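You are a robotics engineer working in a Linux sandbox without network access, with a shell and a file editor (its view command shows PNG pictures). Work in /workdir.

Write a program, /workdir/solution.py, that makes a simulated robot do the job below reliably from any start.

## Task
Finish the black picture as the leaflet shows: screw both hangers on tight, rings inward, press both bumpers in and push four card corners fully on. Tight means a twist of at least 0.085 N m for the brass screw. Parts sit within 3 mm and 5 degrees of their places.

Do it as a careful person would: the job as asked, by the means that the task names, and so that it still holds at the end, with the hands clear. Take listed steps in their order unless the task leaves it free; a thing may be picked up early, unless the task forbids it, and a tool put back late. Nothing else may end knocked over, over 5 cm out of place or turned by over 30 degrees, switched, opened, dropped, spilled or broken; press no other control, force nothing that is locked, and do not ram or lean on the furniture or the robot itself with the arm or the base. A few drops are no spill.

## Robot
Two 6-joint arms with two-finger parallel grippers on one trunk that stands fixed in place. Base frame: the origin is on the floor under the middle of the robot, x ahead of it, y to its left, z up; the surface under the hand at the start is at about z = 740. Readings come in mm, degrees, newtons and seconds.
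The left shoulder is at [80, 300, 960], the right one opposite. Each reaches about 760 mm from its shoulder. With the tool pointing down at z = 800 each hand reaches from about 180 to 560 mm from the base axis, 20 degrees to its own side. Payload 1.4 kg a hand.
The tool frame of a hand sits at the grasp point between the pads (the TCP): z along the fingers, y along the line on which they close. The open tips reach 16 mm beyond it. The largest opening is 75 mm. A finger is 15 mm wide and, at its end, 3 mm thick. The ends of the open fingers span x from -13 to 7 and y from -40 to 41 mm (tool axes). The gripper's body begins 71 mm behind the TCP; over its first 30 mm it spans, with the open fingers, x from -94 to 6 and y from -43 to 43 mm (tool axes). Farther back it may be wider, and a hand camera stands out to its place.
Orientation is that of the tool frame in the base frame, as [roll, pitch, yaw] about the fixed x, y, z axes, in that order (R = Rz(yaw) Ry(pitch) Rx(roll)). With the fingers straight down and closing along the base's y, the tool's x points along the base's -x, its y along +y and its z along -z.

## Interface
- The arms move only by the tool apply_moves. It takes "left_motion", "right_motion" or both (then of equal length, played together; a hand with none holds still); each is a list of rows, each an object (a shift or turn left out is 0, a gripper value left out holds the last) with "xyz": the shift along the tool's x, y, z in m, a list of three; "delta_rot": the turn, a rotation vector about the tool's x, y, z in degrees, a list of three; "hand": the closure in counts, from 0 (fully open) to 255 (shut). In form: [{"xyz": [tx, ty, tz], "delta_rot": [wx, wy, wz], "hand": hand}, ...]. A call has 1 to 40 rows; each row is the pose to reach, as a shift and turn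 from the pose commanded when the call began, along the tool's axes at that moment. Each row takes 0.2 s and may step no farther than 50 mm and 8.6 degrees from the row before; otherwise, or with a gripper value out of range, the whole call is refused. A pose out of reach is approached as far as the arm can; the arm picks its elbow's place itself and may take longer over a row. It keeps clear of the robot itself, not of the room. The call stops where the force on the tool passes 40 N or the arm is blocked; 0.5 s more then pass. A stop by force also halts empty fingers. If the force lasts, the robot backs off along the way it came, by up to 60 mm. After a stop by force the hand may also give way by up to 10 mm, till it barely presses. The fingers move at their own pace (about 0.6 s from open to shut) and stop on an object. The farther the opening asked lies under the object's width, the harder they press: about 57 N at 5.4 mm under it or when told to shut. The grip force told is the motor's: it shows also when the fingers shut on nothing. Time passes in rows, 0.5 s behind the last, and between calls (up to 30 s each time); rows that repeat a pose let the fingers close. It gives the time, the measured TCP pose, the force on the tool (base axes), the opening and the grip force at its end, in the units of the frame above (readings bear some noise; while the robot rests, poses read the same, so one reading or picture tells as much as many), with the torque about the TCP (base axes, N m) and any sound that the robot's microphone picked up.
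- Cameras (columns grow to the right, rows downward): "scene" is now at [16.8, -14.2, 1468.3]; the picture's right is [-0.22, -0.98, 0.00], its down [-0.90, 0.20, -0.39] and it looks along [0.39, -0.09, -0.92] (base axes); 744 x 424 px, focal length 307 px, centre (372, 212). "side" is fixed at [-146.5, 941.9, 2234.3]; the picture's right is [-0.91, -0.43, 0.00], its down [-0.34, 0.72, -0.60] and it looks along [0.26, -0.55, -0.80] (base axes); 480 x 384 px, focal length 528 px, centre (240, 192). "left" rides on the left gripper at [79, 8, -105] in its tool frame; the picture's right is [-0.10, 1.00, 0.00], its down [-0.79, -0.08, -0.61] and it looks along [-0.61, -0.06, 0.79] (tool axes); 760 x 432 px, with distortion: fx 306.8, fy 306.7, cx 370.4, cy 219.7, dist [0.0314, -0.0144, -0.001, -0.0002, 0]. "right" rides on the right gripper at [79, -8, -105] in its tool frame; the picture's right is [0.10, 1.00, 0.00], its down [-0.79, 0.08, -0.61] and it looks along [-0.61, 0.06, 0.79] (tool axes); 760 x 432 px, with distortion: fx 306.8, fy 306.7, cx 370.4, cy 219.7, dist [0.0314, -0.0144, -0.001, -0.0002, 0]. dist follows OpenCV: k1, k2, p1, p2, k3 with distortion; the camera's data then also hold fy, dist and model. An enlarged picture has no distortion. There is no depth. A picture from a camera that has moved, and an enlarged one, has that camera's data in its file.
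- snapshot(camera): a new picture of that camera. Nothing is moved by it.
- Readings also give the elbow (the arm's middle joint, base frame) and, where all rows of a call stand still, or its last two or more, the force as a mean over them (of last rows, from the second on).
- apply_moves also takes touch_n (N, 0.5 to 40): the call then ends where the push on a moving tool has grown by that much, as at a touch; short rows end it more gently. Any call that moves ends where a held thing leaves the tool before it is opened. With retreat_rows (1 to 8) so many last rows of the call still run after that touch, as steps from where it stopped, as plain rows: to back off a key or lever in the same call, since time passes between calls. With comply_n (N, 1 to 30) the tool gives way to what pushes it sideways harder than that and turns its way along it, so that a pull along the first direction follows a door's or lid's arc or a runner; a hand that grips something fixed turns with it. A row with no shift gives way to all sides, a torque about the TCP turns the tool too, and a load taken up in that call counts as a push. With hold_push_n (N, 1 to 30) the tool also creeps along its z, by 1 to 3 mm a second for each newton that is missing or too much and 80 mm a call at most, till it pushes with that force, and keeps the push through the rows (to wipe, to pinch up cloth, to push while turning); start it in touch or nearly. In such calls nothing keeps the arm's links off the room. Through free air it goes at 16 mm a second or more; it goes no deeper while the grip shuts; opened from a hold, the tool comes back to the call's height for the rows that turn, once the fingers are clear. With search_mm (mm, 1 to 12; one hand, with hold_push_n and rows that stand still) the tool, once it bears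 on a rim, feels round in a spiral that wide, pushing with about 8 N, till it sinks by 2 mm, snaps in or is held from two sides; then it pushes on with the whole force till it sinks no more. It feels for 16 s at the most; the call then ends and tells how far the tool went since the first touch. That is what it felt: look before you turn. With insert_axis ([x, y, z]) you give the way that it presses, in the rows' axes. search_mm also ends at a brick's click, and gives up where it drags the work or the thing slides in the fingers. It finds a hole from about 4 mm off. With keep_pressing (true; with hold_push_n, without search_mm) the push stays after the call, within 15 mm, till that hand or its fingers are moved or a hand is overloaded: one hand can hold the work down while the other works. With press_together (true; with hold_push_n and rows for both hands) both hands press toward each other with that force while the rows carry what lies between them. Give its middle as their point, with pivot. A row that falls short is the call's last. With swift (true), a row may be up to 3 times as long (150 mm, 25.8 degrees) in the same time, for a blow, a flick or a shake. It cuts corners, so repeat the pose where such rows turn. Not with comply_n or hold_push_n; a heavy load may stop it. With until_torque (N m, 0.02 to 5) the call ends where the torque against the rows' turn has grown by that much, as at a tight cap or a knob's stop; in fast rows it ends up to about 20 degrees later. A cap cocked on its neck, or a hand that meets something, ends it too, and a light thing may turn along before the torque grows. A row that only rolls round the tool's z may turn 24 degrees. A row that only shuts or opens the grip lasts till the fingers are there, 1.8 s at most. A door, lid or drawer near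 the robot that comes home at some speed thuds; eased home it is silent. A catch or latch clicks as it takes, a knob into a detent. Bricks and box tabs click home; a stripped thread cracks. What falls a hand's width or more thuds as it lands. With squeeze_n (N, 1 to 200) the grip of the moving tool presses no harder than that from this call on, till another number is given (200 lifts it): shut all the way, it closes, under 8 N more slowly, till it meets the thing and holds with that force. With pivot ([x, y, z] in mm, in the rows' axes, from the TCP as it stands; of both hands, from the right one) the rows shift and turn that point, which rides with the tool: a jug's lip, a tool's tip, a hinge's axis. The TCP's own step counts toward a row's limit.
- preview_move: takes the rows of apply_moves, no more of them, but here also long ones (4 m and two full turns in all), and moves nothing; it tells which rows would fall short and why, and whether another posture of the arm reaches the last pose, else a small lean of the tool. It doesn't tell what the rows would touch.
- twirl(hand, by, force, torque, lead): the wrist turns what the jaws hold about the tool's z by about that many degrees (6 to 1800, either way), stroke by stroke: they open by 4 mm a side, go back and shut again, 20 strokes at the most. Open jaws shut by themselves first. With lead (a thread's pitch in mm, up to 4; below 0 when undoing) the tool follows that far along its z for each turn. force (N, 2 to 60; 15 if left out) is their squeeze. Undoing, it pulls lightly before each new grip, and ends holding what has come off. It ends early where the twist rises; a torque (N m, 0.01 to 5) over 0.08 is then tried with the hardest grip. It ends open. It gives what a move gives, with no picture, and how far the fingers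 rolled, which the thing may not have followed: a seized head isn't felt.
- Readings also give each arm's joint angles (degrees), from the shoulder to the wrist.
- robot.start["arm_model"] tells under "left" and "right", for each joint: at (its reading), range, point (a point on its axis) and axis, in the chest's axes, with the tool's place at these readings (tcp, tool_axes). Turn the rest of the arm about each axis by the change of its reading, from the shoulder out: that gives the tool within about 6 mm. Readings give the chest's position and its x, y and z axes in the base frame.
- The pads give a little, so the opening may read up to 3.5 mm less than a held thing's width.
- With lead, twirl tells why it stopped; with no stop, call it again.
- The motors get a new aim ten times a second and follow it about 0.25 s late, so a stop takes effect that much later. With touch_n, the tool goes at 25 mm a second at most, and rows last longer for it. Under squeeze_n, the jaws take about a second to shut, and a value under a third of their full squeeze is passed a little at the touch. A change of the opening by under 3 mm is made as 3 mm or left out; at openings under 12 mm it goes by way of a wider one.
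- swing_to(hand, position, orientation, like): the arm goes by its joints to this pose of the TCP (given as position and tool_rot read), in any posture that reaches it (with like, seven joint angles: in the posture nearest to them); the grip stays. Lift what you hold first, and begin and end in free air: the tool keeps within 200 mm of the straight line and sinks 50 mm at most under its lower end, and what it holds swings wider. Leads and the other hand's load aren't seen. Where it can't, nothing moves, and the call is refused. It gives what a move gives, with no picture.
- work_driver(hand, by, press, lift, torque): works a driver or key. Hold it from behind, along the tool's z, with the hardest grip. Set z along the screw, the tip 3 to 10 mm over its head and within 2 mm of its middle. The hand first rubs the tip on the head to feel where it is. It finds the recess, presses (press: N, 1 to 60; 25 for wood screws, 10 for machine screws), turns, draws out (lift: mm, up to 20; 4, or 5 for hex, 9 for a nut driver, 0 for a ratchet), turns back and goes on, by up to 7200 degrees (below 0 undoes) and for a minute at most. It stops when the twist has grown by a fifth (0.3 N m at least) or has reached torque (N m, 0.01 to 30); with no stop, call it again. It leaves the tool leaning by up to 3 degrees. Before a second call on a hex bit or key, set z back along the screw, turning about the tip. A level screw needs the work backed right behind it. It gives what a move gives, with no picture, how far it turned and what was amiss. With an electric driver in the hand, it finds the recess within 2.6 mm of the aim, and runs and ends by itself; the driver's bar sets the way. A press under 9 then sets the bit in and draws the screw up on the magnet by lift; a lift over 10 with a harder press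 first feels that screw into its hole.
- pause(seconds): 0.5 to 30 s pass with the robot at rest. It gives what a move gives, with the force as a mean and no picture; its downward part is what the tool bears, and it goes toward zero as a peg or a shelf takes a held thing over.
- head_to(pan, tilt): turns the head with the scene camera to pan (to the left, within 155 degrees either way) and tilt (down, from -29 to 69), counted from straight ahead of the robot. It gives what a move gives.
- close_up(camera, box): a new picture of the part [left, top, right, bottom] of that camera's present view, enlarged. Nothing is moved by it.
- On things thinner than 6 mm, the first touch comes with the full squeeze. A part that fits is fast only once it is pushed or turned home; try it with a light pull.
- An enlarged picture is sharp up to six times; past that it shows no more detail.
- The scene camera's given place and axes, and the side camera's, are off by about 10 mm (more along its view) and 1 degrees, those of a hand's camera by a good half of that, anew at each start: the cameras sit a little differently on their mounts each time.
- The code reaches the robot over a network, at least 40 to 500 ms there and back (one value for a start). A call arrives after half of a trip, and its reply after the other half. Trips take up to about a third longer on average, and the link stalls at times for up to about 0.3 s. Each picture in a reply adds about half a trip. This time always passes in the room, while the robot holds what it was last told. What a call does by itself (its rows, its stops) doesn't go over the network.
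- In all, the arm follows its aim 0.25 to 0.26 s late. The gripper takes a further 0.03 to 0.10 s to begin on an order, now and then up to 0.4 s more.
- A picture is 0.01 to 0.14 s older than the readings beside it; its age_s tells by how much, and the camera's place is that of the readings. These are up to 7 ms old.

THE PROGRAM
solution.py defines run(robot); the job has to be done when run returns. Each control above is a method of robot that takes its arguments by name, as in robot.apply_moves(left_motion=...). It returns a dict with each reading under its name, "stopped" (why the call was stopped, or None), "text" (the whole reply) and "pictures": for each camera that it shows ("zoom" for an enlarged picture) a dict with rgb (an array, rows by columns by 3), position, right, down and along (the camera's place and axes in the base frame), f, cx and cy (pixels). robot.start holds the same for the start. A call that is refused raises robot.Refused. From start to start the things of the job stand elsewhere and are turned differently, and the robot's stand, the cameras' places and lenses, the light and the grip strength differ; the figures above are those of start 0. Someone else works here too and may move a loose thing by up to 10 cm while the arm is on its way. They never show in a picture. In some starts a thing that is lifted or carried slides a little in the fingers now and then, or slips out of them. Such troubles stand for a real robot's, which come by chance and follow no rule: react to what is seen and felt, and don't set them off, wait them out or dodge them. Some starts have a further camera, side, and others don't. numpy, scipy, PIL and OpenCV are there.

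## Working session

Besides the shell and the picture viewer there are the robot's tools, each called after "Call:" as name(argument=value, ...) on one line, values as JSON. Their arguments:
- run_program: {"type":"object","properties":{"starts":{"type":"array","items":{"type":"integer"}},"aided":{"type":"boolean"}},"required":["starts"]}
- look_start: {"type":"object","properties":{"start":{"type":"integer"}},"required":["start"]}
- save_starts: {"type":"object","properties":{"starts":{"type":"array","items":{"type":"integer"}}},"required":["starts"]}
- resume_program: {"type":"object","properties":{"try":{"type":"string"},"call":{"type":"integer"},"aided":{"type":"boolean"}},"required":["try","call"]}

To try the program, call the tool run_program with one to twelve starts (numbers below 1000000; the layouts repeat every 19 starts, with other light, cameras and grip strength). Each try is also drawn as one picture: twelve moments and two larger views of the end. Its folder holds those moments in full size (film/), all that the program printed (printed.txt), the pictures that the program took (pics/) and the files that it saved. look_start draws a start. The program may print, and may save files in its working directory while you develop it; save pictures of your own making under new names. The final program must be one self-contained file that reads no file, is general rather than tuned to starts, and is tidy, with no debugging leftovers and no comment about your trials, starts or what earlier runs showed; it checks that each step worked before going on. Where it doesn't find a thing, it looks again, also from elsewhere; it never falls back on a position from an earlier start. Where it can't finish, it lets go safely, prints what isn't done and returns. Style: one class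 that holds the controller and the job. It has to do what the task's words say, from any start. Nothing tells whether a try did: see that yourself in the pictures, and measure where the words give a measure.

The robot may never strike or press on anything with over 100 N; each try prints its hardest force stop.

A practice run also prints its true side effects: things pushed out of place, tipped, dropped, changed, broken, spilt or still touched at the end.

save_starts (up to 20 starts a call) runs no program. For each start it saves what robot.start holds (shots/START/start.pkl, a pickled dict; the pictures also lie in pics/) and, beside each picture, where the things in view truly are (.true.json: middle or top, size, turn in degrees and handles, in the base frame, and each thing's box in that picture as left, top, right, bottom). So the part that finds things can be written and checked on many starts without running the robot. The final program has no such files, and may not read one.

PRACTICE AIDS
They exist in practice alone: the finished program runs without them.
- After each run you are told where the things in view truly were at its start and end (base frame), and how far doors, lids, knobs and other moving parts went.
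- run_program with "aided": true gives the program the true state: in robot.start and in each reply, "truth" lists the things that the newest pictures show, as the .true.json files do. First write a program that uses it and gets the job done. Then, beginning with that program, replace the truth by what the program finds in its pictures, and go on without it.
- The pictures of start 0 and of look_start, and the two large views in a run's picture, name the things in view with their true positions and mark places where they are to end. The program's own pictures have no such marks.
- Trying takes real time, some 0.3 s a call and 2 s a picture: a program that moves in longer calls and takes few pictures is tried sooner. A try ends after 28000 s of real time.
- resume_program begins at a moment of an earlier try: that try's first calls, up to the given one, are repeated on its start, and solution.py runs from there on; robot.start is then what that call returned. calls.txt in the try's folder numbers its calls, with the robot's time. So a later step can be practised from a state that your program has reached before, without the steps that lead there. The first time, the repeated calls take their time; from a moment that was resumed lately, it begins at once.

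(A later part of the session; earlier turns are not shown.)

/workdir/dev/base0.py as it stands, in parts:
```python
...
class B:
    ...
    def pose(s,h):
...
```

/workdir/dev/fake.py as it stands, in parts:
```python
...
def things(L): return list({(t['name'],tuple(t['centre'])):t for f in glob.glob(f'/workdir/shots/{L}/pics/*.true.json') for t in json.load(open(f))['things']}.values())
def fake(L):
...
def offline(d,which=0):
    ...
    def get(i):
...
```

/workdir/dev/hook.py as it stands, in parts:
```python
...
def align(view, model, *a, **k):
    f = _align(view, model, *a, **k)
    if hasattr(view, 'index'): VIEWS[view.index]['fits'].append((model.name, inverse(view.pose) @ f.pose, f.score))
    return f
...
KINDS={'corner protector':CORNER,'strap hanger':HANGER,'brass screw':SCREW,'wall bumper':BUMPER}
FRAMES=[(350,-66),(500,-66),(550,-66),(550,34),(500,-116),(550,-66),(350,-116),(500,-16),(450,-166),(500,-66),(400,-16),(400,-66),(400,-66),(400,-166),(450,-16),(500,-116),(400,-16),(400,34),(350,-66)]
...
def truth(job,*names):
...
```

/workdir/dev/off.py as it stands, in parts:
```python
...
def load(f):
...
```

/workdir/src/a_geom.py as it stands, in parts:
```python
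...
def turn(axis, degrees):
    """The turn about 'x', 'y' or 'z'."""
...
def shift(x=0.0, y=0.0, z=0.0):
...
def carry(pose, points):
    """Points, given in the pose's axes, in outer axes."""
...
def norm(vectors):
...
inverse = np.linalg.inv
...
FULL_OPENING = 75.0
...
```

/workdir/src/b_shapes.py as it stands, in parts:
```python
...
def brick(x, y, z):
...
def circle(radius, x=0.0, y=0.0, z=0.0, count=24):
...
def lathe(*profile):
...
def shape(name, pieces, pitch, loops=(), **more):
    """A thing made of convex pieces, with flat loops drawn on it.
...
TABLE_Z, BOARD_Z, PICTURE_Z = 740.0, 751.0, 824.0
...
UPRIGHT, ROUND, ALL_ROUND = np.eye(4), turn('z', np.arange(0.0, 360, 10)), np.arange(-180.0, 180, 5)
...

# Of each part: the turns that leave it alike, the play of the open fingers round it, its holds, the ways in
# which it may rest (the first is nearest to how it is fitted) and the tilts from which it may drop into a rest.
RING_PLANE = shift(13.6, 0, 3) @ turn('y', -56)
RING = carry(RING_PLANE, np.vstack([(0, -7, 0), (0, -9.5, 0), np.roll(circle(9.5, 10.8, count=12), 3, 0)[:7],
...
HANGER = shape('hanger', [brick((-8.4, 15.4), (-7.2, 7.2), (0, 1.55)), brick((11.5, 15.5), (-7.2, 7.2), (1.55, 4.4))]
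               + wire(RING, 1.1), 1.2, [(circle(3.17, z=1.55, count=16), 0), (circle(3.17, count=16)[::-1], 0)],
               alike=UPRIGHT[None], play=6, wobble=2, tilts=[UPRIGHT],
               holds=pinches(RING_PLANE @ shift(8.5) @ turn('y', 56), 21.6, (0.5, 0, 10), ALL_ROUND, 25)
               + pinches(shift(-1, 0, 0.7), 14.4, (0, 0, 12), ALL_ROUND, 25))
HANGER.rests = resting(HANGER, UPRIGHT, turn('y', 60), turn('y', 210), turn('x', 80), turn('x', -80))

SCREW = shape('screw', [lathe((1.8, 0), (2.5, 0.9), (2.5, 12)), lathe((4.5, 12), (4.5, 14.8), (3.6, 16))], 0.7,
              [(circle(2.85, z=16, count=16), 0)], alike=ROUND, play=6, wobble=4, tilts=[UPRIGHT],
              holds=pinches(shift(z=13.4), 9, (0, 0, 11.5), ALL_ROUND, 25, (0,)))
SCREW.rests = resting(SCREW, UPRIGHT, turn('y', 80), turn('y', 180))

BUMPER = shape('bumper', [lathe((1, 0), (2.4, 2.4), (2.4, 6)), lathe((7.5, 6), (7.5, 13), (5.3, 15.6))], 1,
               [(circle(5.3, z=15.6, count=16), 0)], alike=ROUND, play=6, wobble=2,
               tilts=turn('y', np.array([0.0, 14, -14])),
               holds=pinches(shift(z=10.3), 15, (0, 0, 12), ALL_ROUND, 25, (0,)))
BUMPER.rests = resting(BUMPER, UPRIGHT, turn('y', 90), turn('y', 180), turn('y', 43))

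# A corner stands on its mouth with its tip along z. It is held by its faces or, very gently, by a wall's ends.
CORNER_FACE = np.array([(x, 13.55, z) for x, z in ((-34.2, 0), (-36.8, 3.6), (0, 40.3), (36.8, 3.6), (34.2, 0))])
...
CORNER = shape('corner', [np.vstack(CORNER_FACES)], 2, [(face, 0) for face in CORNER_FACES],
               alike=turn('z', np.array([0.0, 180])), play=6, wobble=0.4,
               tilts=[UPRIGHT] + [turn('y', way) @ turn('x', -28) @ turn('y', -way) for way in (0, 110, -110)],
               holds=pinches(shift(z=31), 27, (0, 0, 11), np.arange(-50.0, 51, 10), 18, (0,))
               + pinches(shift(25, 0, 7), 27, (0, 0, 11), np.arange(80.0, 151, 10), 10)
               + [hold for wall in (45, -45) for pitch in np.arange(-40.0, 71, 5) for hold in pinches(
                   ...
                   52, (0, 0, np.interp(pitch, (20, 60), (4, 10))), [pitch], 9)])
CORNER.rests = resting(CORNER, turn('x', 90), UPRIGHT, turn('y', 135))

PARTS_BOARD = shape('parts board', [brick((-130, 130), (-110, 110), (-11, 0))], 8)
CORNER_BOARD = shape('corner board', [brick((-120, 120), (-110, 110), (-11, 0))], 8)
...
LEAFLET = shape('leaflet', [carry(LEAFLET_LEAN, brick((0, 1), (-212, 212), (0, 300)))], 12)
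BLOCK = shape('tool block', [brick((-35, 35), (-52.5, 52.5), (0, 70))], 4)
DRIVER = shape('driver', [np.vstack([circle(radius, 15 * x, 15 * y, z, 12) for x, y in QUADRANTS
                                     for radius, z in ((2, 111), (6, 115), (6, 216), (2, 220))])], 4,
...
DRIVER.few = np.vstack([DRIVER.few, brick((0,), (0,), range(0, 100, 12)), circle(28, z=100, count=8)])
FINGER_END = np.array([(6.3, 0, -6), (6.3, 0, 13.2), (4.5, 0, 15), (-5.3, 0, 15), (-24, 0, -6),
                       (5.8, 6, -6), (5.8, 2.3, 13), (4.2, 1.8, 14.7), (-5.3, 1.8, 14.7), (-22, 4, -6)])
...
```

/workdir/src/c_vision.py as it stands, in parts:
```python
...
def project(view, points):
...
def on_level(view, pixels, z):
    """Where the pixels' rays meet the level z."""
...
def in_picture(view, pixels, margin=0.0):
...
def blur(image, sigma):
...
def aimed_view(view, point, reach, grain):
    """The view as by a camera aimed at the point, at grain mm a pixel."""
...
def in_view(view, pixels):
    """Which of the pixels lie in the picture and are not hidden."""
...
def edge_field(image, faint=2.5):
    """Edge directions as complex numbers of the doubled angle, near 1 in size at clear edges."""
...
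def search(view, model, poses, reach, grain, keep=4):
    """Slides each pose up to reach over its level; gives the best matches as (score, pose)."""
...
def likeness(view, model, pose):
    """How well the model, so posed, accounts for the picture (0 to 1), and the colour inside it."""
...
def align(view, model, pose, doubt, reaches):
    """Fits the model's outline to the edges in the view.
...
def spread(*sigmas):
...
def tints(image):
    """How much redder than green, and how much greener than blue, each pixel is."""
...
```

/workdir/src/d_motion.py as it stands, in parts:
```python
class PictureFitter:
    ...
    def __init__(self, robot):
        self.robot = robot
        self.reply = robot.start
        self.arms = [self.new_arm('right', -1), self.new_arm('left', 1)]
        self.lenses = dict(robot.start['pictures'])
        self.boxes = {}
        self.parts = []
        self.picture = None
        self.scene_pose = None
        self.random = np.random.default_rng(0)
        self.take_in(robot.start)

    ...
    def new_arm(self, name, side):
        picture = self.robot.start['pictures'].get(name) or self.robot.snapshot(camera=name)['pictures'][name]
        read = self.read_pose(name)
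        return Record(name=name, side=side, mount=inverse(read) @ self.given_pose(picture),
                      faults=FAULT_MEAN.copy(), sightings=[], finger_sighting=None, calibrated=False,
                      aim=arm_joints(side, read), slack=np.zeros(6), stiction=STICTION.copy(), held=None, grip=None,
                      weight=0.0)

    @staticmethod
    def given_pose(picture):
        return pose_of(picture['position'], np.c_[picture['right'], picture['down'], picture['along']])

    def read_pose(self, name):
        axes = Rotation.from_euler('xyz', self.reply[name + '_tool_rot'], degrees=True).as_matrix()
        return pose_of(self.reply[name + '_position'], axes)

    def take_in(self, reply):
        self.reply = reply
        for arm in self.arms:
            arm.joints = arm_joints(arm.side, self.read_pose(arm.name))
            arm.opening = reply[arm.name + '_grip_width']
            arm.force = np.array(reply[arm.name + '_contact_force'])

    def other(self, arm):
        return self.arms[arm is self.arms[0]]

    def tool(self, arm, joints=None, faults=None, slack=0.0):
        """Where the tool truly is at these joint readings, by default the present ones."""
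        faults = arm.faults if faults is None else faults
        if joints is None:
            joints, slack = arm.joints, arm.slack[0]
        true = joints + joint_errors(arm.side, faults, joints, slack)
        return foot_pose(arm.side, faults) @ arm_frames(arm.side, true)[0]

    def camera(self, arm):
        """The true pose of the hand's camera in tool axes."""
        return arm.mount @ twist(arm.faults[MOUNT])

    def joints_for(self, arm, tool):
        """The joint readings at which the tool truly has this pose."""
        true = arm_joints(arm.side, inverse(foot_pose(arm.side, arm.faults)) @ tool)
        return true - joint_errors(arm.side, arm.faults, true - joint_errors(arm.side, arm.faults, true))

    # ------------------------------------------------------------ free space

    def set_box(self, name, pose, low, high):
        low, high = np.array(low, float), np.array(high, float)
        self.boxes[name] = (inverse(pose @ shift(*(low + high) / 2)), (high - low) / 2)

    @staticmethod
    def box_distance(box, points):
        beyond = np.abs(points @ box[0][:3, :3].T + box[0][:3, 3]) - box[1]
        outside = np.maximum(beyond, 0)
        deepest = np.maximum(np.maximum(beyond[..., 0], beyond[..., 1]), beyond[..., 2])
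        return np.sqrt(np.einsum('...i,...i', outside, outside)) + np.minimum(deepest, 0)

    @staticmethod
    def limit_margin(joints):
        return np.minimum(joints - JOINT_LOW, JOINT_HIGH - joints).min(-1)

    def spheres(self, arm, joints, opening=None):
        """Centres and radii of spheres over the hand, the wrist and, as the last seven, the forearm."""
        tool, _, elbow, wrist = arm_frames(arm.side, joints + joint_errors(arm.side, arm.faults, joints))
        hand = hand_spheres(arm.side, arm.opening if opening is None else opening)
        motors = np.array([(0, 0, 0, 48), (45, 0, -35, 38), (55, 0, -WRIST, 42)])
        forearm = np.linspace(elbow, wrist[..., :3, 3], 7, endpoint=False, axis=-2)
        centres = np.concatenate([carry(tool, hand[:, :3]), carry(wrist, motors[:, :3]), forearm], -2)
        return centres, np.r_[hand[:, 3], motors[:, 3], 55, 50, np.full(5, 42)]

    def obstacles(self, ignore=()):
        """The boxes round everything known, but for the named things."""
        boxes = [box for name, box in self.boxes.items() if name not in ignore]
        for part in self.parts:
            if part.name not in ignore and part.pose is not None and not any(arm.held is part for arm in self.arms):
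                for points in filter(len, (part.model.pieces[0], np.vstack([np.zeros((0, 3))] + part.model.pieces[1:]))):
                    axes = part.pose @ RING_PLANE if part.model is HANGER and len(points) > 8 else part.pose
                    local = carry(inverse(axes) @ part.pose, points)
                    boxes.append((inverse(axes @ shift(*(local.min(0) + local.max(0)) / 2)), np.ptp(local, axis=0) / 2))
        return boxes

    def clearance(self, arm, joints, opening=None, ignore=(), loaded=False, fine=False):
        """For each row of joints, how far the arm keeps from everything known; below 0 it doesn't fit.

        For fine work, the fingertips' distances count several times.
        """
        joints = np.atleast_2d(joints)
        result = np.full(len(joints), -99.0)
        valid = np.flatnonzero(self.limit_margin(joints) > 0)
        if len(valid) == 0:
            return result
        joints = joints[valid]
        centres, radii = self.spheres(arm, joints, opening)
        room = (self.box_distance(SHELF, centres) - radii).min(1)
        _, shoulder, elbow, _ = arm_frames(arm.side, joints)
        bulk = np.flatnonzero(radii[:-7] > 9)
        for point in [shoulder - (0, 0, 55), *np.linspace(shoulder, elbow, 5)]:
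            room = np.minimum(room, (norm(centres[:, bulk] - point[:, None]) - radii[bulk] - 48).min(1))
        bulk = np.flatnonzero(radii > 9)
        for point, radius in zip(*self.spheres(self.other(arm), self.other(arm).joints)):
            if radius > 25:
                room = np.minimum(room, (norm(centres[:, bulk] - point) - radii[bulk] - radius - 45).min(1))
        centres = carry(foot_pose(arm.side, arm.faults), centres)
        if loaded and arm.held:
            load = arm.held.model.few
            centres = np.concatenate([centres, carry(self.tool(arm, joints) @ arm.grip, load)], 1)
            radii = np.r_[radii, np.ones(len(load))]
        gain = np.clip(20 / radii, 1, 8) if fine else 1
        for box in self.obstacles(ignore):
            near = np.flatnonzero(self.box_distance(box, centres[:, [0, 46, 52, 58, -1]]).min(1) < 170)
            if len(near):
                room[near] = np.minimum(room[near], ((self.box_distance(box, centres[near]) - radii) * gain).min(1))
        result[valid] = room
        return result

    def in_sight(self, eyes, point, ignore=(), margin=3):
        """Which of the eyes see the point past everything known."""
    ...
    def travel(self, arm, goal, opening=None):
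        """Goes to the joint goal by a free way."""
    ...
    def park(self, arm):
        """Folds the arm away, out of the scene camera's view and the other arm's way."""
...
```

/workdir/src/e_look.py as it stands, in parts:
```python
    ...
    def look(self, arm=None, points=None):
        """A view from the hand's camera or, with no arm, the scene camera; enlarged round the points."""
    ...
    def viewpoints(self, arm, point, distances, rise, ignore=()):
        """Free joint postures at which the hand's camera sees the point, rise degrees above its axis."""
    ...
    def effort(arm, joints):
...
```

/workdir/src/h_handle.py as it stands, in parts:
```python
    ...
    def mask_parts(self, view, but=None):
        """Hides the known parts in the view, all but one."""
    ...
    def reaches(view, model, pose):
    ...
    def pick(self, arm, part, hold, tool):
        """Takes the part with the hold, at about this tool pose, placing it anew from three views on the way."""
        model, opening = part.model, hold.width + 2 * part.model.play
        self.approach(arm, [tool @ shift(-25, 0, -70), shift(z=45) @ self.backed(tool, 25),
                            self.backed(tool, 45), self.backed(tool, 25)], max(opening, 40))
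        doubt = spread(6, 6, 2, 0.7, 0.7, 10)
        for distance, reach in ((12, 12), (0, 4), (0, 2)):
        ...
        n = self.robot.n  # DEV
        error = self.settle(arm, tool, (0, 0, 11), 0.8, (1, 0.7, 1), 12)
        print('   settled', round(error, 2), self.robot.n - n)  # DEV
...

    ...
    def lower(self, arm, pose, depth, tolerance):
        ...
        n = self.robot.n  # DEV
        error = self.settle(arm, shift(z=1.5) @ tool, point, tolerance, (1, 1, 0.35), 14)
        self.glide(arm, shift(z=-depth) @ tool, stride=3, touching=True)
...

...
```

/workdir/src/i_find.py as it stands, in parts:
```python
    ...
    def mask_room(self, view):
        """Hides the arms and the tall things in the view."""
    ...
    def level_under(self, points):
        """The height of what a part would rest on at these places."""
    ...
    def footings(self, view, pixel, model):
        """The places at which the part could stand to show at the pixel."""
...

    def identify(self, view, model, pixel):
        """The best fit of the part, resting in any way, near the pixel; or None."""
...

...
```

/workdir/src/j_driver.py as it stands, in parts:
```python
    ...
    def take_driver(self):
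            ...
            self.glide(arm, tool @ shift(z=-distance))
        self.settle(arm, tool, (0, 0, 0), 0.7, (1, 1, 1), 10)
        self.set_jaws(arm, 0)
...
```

View /tmp/m.png

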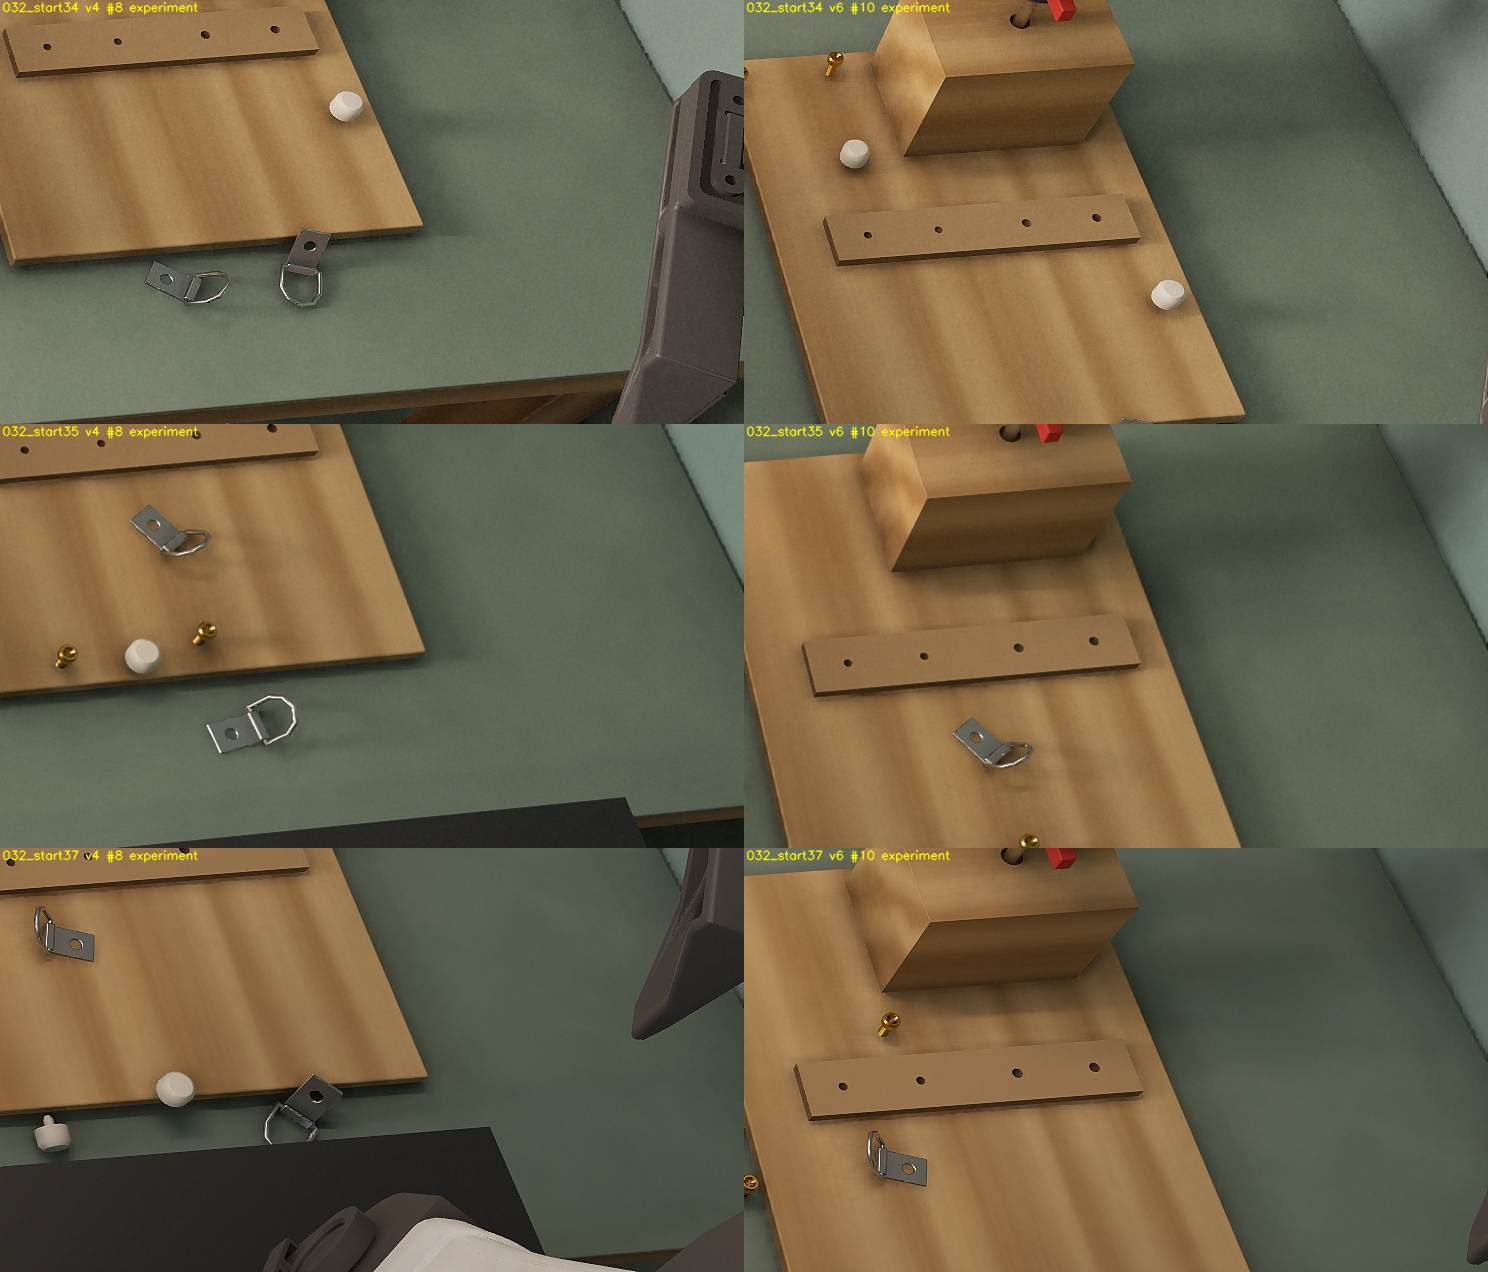

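```bash
cd /workdir && python3 show.py '029*' 2 1 3 4 6 7 raw; python3 - <<'E'
exec(open('/workdir/dev/fake.py').read())
print([[t.get('now') for t in things(L) if 'way bar' in t['name']] for L in range(19)])
print([t for t in things(0) if 'way bar' in t['name'] or 'shaft' in t['name']])
E
grep -n "heard\|>>" runs/03[01]_start0/out.txt | head; tail -25 runs/030_start0/out.txt | cut -c1-200
```

```text
[[5.0], [5.0], [5.0], [], [], [5.0], [5.0], [5.0], [], [5.0], [5.0], [5.0], [5.0], [], [5.0], [5.0], [], [5.0], [5.0]]
[{'name': 'way bar (green end pushed in: it drives in; red: o', 'centre': [425.0, -410.0, 859.0], 'moves': 'slides', 'axis': [-1.0, 0.0, 0.0], 'now': 5.0, 'shut_open': [-5.0, 5.0]}, {'name': 'electric cross screwdriver shaft', 'centre': [430.0, -411.0, 806.0], 'moves': 'turns', 'axis': [0.0, 0.01, 1.0], 'pivot': [430.0, -411.0, 757.0], 'now': -0.0, 'shut_open': [0.0, 360.0]}]
d  0.00  0.00  0.10  0.00  0.00  0.00 mv  0.05 -0.03  0.08 -0.05 -0.01 -0.04
    pause  0.00  0.00  0.00 pause -0.10  0.00  0.00 [-0.0, 0.0, 960.2]
d  0.00  0.00  0.10  0.00  0.00  0.00 mv  0.05 -0.03  0.00  0.13  0.02  0.05
    pause  0.00  0.10  0.00 pic -0.48 -0.17 -0.02  0.06 -0.02  0.10 pause  0.00  0.00  0.00 [-0.0, 0.0, 960.2]
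d  0.00  0.00  0.10  0.00  0.00  0.00 mv  0.02 -0.10  0.10 -0.10  0.02  0.07
    pause  0.10 -0.20 -0.10 pause  0.00  0.00  0.00 [-0.0, 0.0, 960.2]
['stopped', 'text', 'taken', 'truth', 'pictures'] taken
    pause  0.00  0.10 -0.10 pic -0.96 -0.82 -0.24  0.00 -0.04  0.02 pause  0.00 -0.10  0.20 [-0.0, 0.0, 960.2]
d -0.10  0.00  0.00  0.00  0.00  0.00 mv -0.24  0.07 -0.26  0.31  0.12  0.24
    pause  0.00  0.10  0.10 pause  0.00  0.00  0.10 [-0.0, 0.0, 960.2]
d  0.00  0.00 -0.10  0.00  0.00  0.00 mv -0.09 -0.05 -0.18 -0.08  0.02  0.05
    pause  0.00  0.00  0.00 pic -0.69 -0.68  0.03 -0.02 -0.00  0.00 pause  0.10  0.00  0.10 [-0.0, 0.0, 960.2]
d  0.00  0.00 -0.10  0.00  0.00  0.00 mv -0.01  0.07 -0.31  0.04  0.04 -0.04
    pause -0.20  0.00  0.40 pause  0.00  0.00  0.00 [-0.0, 0.0, 960.2]
d  0.00  0.00 -0.10  0.00  0.00  0.00 mv  0.02 -0.12  0.11 -0.21  0.11 -0.18
    pause  0.00  0.00  0.00 pause  0.00  0.00  0.00 [-0.0, 0.0, 960.2]
d -0.10  0.00  0.00  0.00  0.00  0.00 mv -0.15  0.06  0.07 -0.01 -0.06  0.05
    pause  0.00  0.00  0.00 pause  0.00  0.00  0.00 [-0.0, 0.0, 960.2]
d  0.00  0.00 -0.10  0.00  0.00  0.00 mv -0.17 -0.01  0.01  0.03  0.16  0.11
    pause  0.00  0.00  0.00 pause  0.00  0.00  0.00 [-0.0, 0.0, 960.2]
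d  0.00  0.00 -0.10  0.00  0.00  0.00 mv  0.04  0.01 -0.03 -0.00 -0.02 -0.04
    pause  0.00  0.00  0.00 pic -1.05 -0.63 -0.42 -0.05 -0.00  0.07 pause  0.00  0.00  0.00 [-0.0, 0.0, 960.2]
d  0.00  0.00 -0.10  0.00  0.00  0.00 mv  0.21 -0.02 -0.16  0.03 -0.14  0.09
    pause  0.10 -0.30 -0.10 pause  0.00  0.00  0.00 [-0.0, 0.0, 960.2]
wall 85.51688432693481 cpu 0.772185613 views 0
```

View /tmp/m.png

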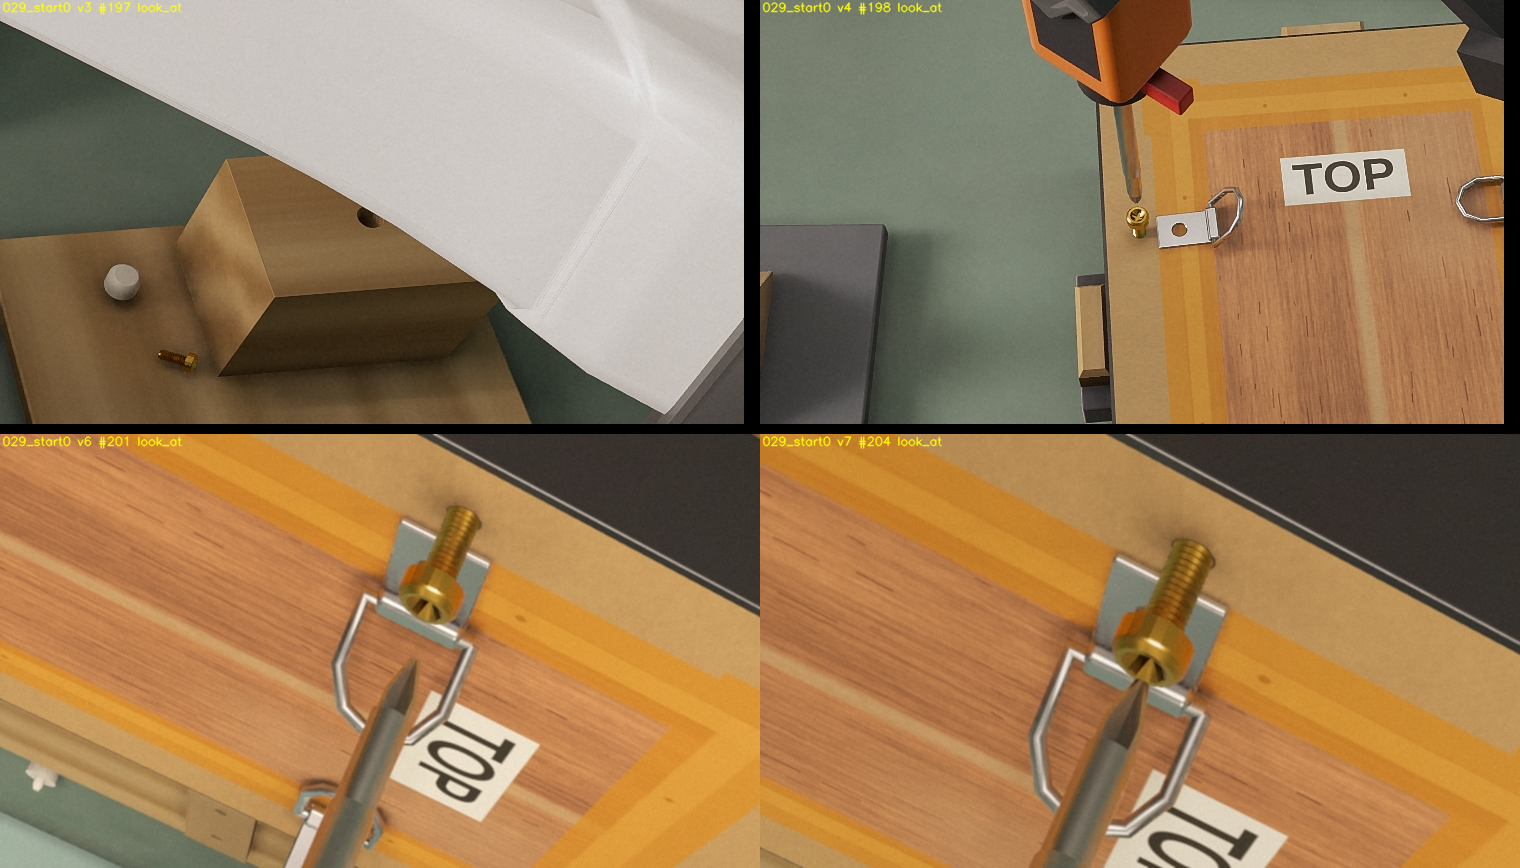

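```bash
cd /workdir && cat > dev/t36.py <<'E'
exec(open('/workdir/dev/fake.py').read())
def rough(view,pose):
    near=aimed_view(view,carry(pose,(0,0,10.8))+(0,0,5.3),2.9,.4)
    g=np.log(blur(near.image.mean(2),.8)+8);r,c=np.indices(g.shape);A=np.c_[r.ravel(),c.ravel(),np.ones(g.size)]
    return np.std(g.ravel()-A@np.linalg.lstsq(A,g.ravel(),rcond=None)[0])
for d in '20 22 25 26 28 34 35 37'.split():
    job,G=offline('032_start'+d);T=[t for t in pickle.load(open(f'/workdir/runs/032_start{d}/truth.pkl','rb')) if t['name']=='wall bumper'];gauge=job.picture@inverse(shift(*FRAMES[int(d)%19],824))
    for t in T:
        s=''
        for i in list(range(3,9))+([17,18,19,20] if G.n>18 else []):
            v=G(i);px=project(v,carry(gauge,t['centre']))
            if in_picture(v,px,25):
                f=job.identify(v,BUMPER,px)
                if f: s+=f' v{i}:r{f.rank} {f.score:.2f} [{rough(v,f.pose):.3f}]'
        print(d,t['tilt'],s)
E
python3 dev/t36.py
```

```text
20 0  v4:r2 0.85 [0.010] v5:r2 0.86 [0.011] v6:r2 0.85 [0.009] v7:r2 0.85 [0.009] v8:r2 0.85 [0.010]
20 180  v5:r2 0.69 [0.188] v7:r1 0.66 [0.149]
22 0  v3:r2 0.94 [0.004] v4:r2 0.95 [0.004]
22 180  v4:r2 0.84 [0.128] v6:r2 0.86 [0.127]
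25 0  v17:r2 0.91 [0.006] v18:r2 0.95 [0.006]
25 0  v5:r2 0.83 [0.007] v7:r2 0.81 [0.009] v8:r2 0.83 [0.009] v17:r1 0.44 [0.045]
26 0  v3:r2 0.92 [0.012] v4:r2 0.91 [0.012]
26 0  v5:r2 0.86 [0.006] v6:r2 0.86 [0.006] v7:r2 0.88 [0.007] v8:r2 0.86 [0.007]
28 0  v5:r2 0.85 [0.008] v6:r2 0.83 [0.007] v7:r2 0.85 [0.009] v8:r2 0.84 [0.010]
28 0  v3:r2 0.88 [0.006] v4:r2 0.89 [0.006] v5:r2 0.89 [0.006]
34 0  v5:r2 0.90 [0.009] v6:r2 0.91 [0.010] v7:r2 0.91 [0.011] v8:r2 0.91 [0.008]
34 0  v3:r2 0.91 [0.017] v4:r2 0.90 [0.019] v5:r2 0.89 [0.014] v6:r2 0.88 [0.017]
35 0  v3:r2 0.88 [0.008] v4:r2 0.88 [0.007] v17:r2 0.81 [0.003] v18:r2 0.86 [0.002]
35 180  v3:r2 0.78 [0.183] v5:r2 0.66 [0.180] v17:r2 0.80 [0.267] v18:r2 0.66 [0.266]
37 0  v3:r2 0.93 [0.006] v4:r2 0.94 [0.007] v17:r2 0.85 [0.011] v18:r2 0.89 [0.007]
37 90  v3:r1 0.84 [0.019] v4:r1 0.85 [0.017] v17:r1 0.82 [0.015] v18:r1 0.85 [0.018]
```

```bash
cd /workdir && python3 - <<'E'
import re
def sub(f,a,b,n=1):
    s=open(f).read();assert a in s,(f,a);open(f,'w').write(s.replace(a,b,n))
f='src/b_shapes.py'
sub(f,"""# Of each part: the turns that leave it alike, the play of the open fingers round it, its holds, the ways in
# which it may rest (the first is nearest to how it is fitted) and the tilts from which it may drop into a rest.
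""","""# Of each part: the turns that leave it alike, the play of the open fingers round it, how far it wobbles in them,
# the range of its tints, the score that marks a find, its holds, the ways in which it may rest, those in which it
# waits for a new hold, and the tilts from which it drops into these.
""")
sub(f,"alike=UPRIGHT[None], play=6, wobble=2, tilts=[UPRIGHT],","alike=UPRIGHT[None], play=6, wobble=2, tints=((-1, -1), (0.26, 0.42)), sure=0.6, tilts=[UPRIGHT],")
sub(f,"turn('x', 80), turn('x', -80))\n","turn('x', 80), turn('x', -80))\nHANGER.waits = HANGER.rests[:1]\n")
sub(f,"alike=ROUND, play=6, wobble=4, tilts=[UPRIGHT],","alike=ROUND, play=6, wobble=4,\n              tints=((0, 0.6), (2, 4)), sure=0.6, tilts=[UPRIGHT],")
sub(f,"turn('y', 80), turn('y', 180))\n","turn('y', 80), turn('y', 180))\nSCREW.waits = SCREW.rests[:2]\n")
sub(f,"""               tilts=turn('y', np.array([0.0, 14, -14])),""","""               tints=((-0.2, -0.3), (0.2, 0.32)), sure=0.65, tilts=turn('y', np.array([0.0, 14, -14])),""")
sub(f,"turn('y', 180), turn('y', 43))\n","turn('y', 180), turn('y', 43))\nBUMPER.waits = BUMPER.rests[:2]\n")
sub(f,"play=6, wobble=0.4,\n","play=6, wobble=0.4, tints=((0.08, 0.15), (0.45, 0.58)), sure=0.7,\n")
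sub(f,"UPRIGHT, turn('y', 135))\n","UPRIGHT, turn('y', 135))\nCORNER.waits = CORNER.rests[:1]\n")
sub(f,"(0, 70))], 4)\n","(0, 70))], 4, [(circle(5, z=70, count=12), -1)])\n")
sub(f,"FINGER_END = ","BIT = shape('bit', [lathe((0.4, 0), (3.1, 7.5), (3.1, 45))], 0.7)\nFINGER_END = ")
sub(f,"0.5)\n\n\n\n\n","0.5)\n\n\n")
sub('src/h_handle.py',"0.8, (1, 0.7, 1), 12)","0.8, (1, 0.7, 1))")
sub('src/h_handle.py',"(1, 1, 0.35), 14)","(1, 1, 0.35))")
sub('src/j_driver.py',"(1, 1, 1), 10)","(1, 1, 1))")
f='src/i_find.py';s=open(f).read();s=s[:s.index("    def identify(")]
s+='''    @staticmethod
    def shows_stem(view, pose):
        """Whether a bumper on end has its stem up; its other end is smooth."""
        near = aimed_view(view, carry(pose, (0, 0, 10.8)) + (0, 0, 5.3), 2.9, 0.4)
        shade = np.log(blur(near.image.mean(2), 0.8) + 8)
        ramp = np.c_[np.indices(shade.shape).reshape(2, -1).T, np.ones(shade.size)]
        return np.std(shade.ravel() - ramp @ np.linalg.pinv(ramp) @ shade.ravel()) > 0.05

    def identify(self, view, model, pixel):
        """The best fit of the part, resting in any way, near the pixel."""
        best = Record(score=0.0)
        for rest, place in itertools.product(model.rests, self.footings(view, pixel, model)):
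            on_end = abs(rest[2, 2]) > 0.99
            yaws = np.arange(0.0, 360 / len(model.alike) if on_end else 360, 12 if model.radius > 15 else 20)
            for rough, start in search(view, model, place @ turn('z', yaws) @ rest, 0.8 * model.radius, model.pitch / 2, 2):
                if rough < max(0.25, 0.6 * best.score):
                    continue
                fit = align(view, model, start, spread(2, 2, 0.3, 2, 2, 6), self.reaches(view, model, start))
                agreement, colour = likeness(view, model, fit.pose)
                fit.model, fit.score = model, 0.35 * fit.score * fit.seen + 0.65 * agreement
                fit.score -= 2 * norm(np.clip(tints(colour), *model.tints) - tints(colour))
                if model is BUMPER and on_end and self.shows_stem(view, fit.pose) != (rest[2, 2] < 0):
                    fit.score -= 0.35
                best = max(best, fit, key=lambda fit: fit.score)
        return best

    @staticmethod
    def busy_spots(view):
        """The pixels round which edges run many ways."""
        grain = norm(on_level(view, np.array(view.hidden.shape[::-1]) / 2, BOARD_Z) - view.pose[:3, 3])[0] / view.focal[0]
        field = edge_field(view.image, 5.0) * (view.hidden == 0)
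        size, real, imaginary = np.moveaxis(blur(np.dstack([abs(field), field.real, field.imag]), 4 / grain), -1, 0)
        busy = size - np.hypot(real, imaginary)
        peaks = (busy == cv2.dilate(busy, np.ones((int(18 / grain),) * 2))) & (busy > 0.22) & (view.hidden == 0)
        return np.argwhere(peaks)[np.argsort(-busy[peaks]), ::-1].astype(float)[:14]

    def spot(self, view, models):
        """Fits of the models to whatever stands out in the view and is not known."""
        fits = []
        for pixel in self.busy_spots(self.mask_parts(self.mask_room(view))):
            for model in models:
                fit = self.identify(view, model, pixel)
                if fit.score > model.sure - 0.15:
                    print('   spot', model.name, fit.pose[:3, 3], fit.pose[2, 2].round(2), round(fit.score, 2), 'v', view.index)  # DEV
                    fits.append(fit)
                if fit.score > 0.75:
                    break
        return fits

    def claim(self, fits, allowance):
        """Gives the best of the fits to the parts whose places aren't known."""
        for fit in sorted(fits, key=lambda fit: -fit.score):
            model, middle = fit.model, carry(fit.pose, fit.model.middle)
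            doubt = 0.1 * sum(norm(middle - place) < 12 for place in self.let_downs)
            taken = any(norm(middle - carry(part.pose, part.model.middle)) < 0.55 * (model.radius + part.model.radius)
                        for part in self.parts if part.pose is not None and {model.name, part.model.name} != {'hanger', 'screw'})
            missing = [part for part in self.parts if part.model is model and part.pose is None]
            if missing and not taken and fit.score - doubt > model.sure - allowance:
                min(missing, key=lambda part: norm(part.hint - middle)).pose = fit.pose

    def scan(self, parts, by_hand=False):
        """Looks for the parts round their hints with the scene camera, and then with the hands' where that can't see."""
        models = [model for model in (SCREW, BUMPER, HANGER, CORNER) if any(part.model is model for part in parts)]
        radius = max(model.radius for model in models)
        places = carry(self.picture, brick(np.arange(-260, 221, 20), np.arange(-560, 521, 20), (0,)))
        places[:, 2] = self.level_under(places) + 8
        chance = sum(np.exp(-(norm((places - part.hint)[:, :2]) / 170)**2) for part in parts if part.pose is None)
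        unseen, fits = np.ones(len(places), bool), []
        for hand_held, reach in ((False, 55 + 1.8 * radius), (True, 60 + radius))[:1 + by_hand]:
            untried = unseen & (hand_held | self.in_sight(np.broadcast_to(self.scene_pose[:3, 3], places.shape), places, margin=0))
            for _ in range(9):
                wanted = [model for model in models if any(part.model is model and part.pose is None for part in parts)]
                gain = (norm(places[:, None] - places[untried]) < 1.1 * reach) @ (chance * untried)[untried]
                if not wanted or gain.max() < 0.5:
                    break
                centre = places[gain.argmax()]
                untried &= norm(places - centre) > 0.7 * reach
                arm = self.peer(centre, (230.0, 280.0)) if hand_held else None
                if hand_held and not arm:
                    continue
                view = self.look(arm, centre + brick((-reach, reach), (-reach, reach), (0,)))
                fits += self.spot(view, wanted)
                self.claim(fits, 0)
                shown = in_view(view, project(view, places[:, None] + circle(radius, count=6))).all(1)
                unseen &= ~(shown & self.in_sight(np.broadcast_to(view.pose[:3, 3], places.shape), places, margin=0))
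                untried &= unseen
            self.claim(fits, 0.15)

    def peer(self, point, distances):
        """Takes a hand's camera to where it looks down on the point. Gives the arm, or None."""
        for arm in sorted(self.arms, key=lambda arm: -arm.side * point[1]):
            self.park(self.other(arm))
            joints, cameras = self.viewpoints(arm, point, distances, 18)
            if len(joints) and self.travel(arm, joints[(300 * cameras[:, 2, 2] + self.effort(arm, joints)).argmin()], FULL_OPENING):
                return arm
        return None

'''
open(f,'w').write(s)
sub('src/d_motion.py',"        self.picture = None\n","        self.let_downs = []\n        self.picture = None\n")
E
cat > dev/t37.py <<'E'
exec(open('/workdir/dev/fake.py').read())
for d in sys.argv[1:]:
    job,G=offline('032_start'+d);T=[t for t in pickle.load(open(f'/workdir/runs/032_start{d}/truth.pkl','rb')) if t['name'] in KINDS];gauge=job.picture@inverse(shift(*FRAMES[int(d)%19],824))
    job.let_downs=[];job.parts=[Record(name=m.name,model=m,pose=None,hint=np.zeros(3)) for m in [HANGER,SCREW,BUMPER,CORNER,CORNER]*2];F=[];t=time.time()
    so=sys.stdout;sys.stdout=open('/dev/null','w')
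    for i in (3,4,5,6,7,9):
        v=G(i);v.index=i;F+=job.spot(v,[CORNER] if i==9 else [m for m in (SCREW,BUMPER,HANGER) if any(p.model is m and p.pose is None for p in job.parts)]);job.claim(F,0)
    job.claim(F,.15);sys.stdout=so;s=f'{d} {time.time()-t:.0f}s'
    for p in job.parts:
        if p.pose is None: s+=f' {p.name}:MISSING';continue
        mid=carry(p.pose,p.model.middle if p.model is not CORNER else (0,0,3.5));n=min([t for t in T if KINDS[t['name']] is p.model],key=lambda t:norm(carry(gauge,t['centre'])-mid))
        s+=f" {p.name[0]}:{[f.score for f in F if f.pose is p.pose][0]:.2f},e{norm(carry(gauge,n['centre'])-mid):.0f}"+(f",t{np.degrees(np.arccos(p.pose[2,2])):.0f}/{n['tilt']:.0f}" if p.model is not CORNER else '')
    print(s)
E
(python3 dev/t37.py 20 22 25 26 & python3 dev/t37.py 28 34 35 37; wait)
```

```text
Traceback (most recent call last):
  File "/workdir/dev/t37.py", line 7, in <module>
    v=G(i);v.index=i;F+=job.spot(v,[CORNER] if i==9 else [m for m in (SCREW,BUMPER,HANGER) if any(p.model is m and p.pose is None for p in job.parts)]);job.claim(F,0)
                        ~~~~~~~~^^^^^^^^^^^^^^^^^^^^^^^^^^^^^^^^^^^^^^^^^^^^^^^^^^^^^^^^^^^^^^^^^^^^^^^^^^^^^^^^^^^^^^^^^^^^^^^^^^^^^^^^^^^^^^^^^^^^^^^
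  File "<string>", line 1391, in spot
  File "<string>", line 1367, in identify
  File "<string>", line 1543, in align
IndexError: list index out of range
Traceback (most recent call last):
  File "/workdir/dev/t37.py", line 7, in <module>
    v=G(i);v.index=i;F+=job.spot(v,[CORNER] if i==9 else [m for m in (SCREW,BUMPER,HANGER) if any(p.model is m and p.pose is None for p in job.parts)]);job.claim(F,0)
                        ~~~~~~~~^^^^^^^^^^^^^^^^^^^^^^^^^^^^^^^^^^^^^^^^^^^^^^^^^^^^^^^^^^^^^^^^^^^^^^^^^^^^^^^^^^^^^^^^^^^^^^^^^^^^^^^^^^^^^^^^^^^^^^^
  File "<string>", line 1391, in spot
  File "<string>", line 1367, in identify
  File "<string>", line 1543, in align
IndexError: list index out of range
```

```bash
cd /workdir && sed -i "s/if hasattr(view, 'index'): VIEWS/if getattr(view, 'index', 1e9) < len(VIEWS): VIEWS/" dev/hook.py && (python3 dev/t37.py 20 22 25 26 2>&1 | tail -4 & python3 dev/t37.py 28 34 35 37 2>&1 | tail -4; wait)
```

```text
28 61s h:0.73,e2,t1/0 s:0.80,e1,t0/0 b:0.81,e1,t1/0 c:0.81,e1 c:0.80,e1 h:0.71,e1,t0/0 s:0.77,e2,t0/0 b:0.82,e2,t90/0 c:0.78,e1 c:0.74,e1
34 62s h:0.72,e2,t60/60 s:0.74,e1,t0/0 b:0.86,e1,t0/0 c:0.88,e1 c:0.87,e1 h:0.68,e2,t1/0 s:0.73,e1,t1/0 b:0.89,e1,t90/0 c:0.86,e1 c:0.85,e1
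35 46s h:0.76,e1,t1/0 s:0.73,e1,t0/0 b:0.82,e1,t1/0 c:0.83,e1 c:0.82,e1 h:0.72,e2,t1/0 s:0.67,e1,t0/0 b:0.78,e0,t180/180 c:0.82,e1 c:0.80,e1
37 168s h:0.68,e2,t1/0 s:0.74,e0,t0/0 b:0.85,e1,t1/0 c:0.83,e1 c:0.82,e1 hanger:MISSING s:0.76,e2,t0/0 bumper:MISSING c:0.81,e1 c:0.77,e1
20 68s h:0.74,e15,t2/0 s:0.71,e14,t0/0 b:0.83,e1,t90/0 c:0.86,e1 c:0.85,e1 h:0.71,e1,t1/0 s:0.78,e1,t1/0 b:0.69,e1,t180/180 c:0.83,e1 c:0.82,e1
22 39s h:0.72,e3,t0/0 s:0.75,e1,t0/0 b:0.84,e1,t1/0 c:0.79,e2 c:0.76,e2 h:0.71,e1,t1/0 s:0.56,e5,t80/12 b:0.84,e1,t180/180 c:0.74,e2 corner:MISSING
25 187s h:0.70,e2,t1/0 s:0.66,e1,t1/0 b:0.78,e1,t0/0 c:0.85,e1 c:0.85,e1 hanger:MISSING s:0.56,e1,t0/0 bumper:MISSING c:0.83,e1 c:0.76,e1
26 56s h:0.67,e3,t1/0 s:0.66,e2,t0/0 b:0.84,e2,t1/0 c:0.77,e2 c:0.77,e2 h:0.73,e8,t0/0 s:0.72,e2,t1/0 b:0.80,e2,t1/0 c:0.74,e2 c:0.72,e1
```

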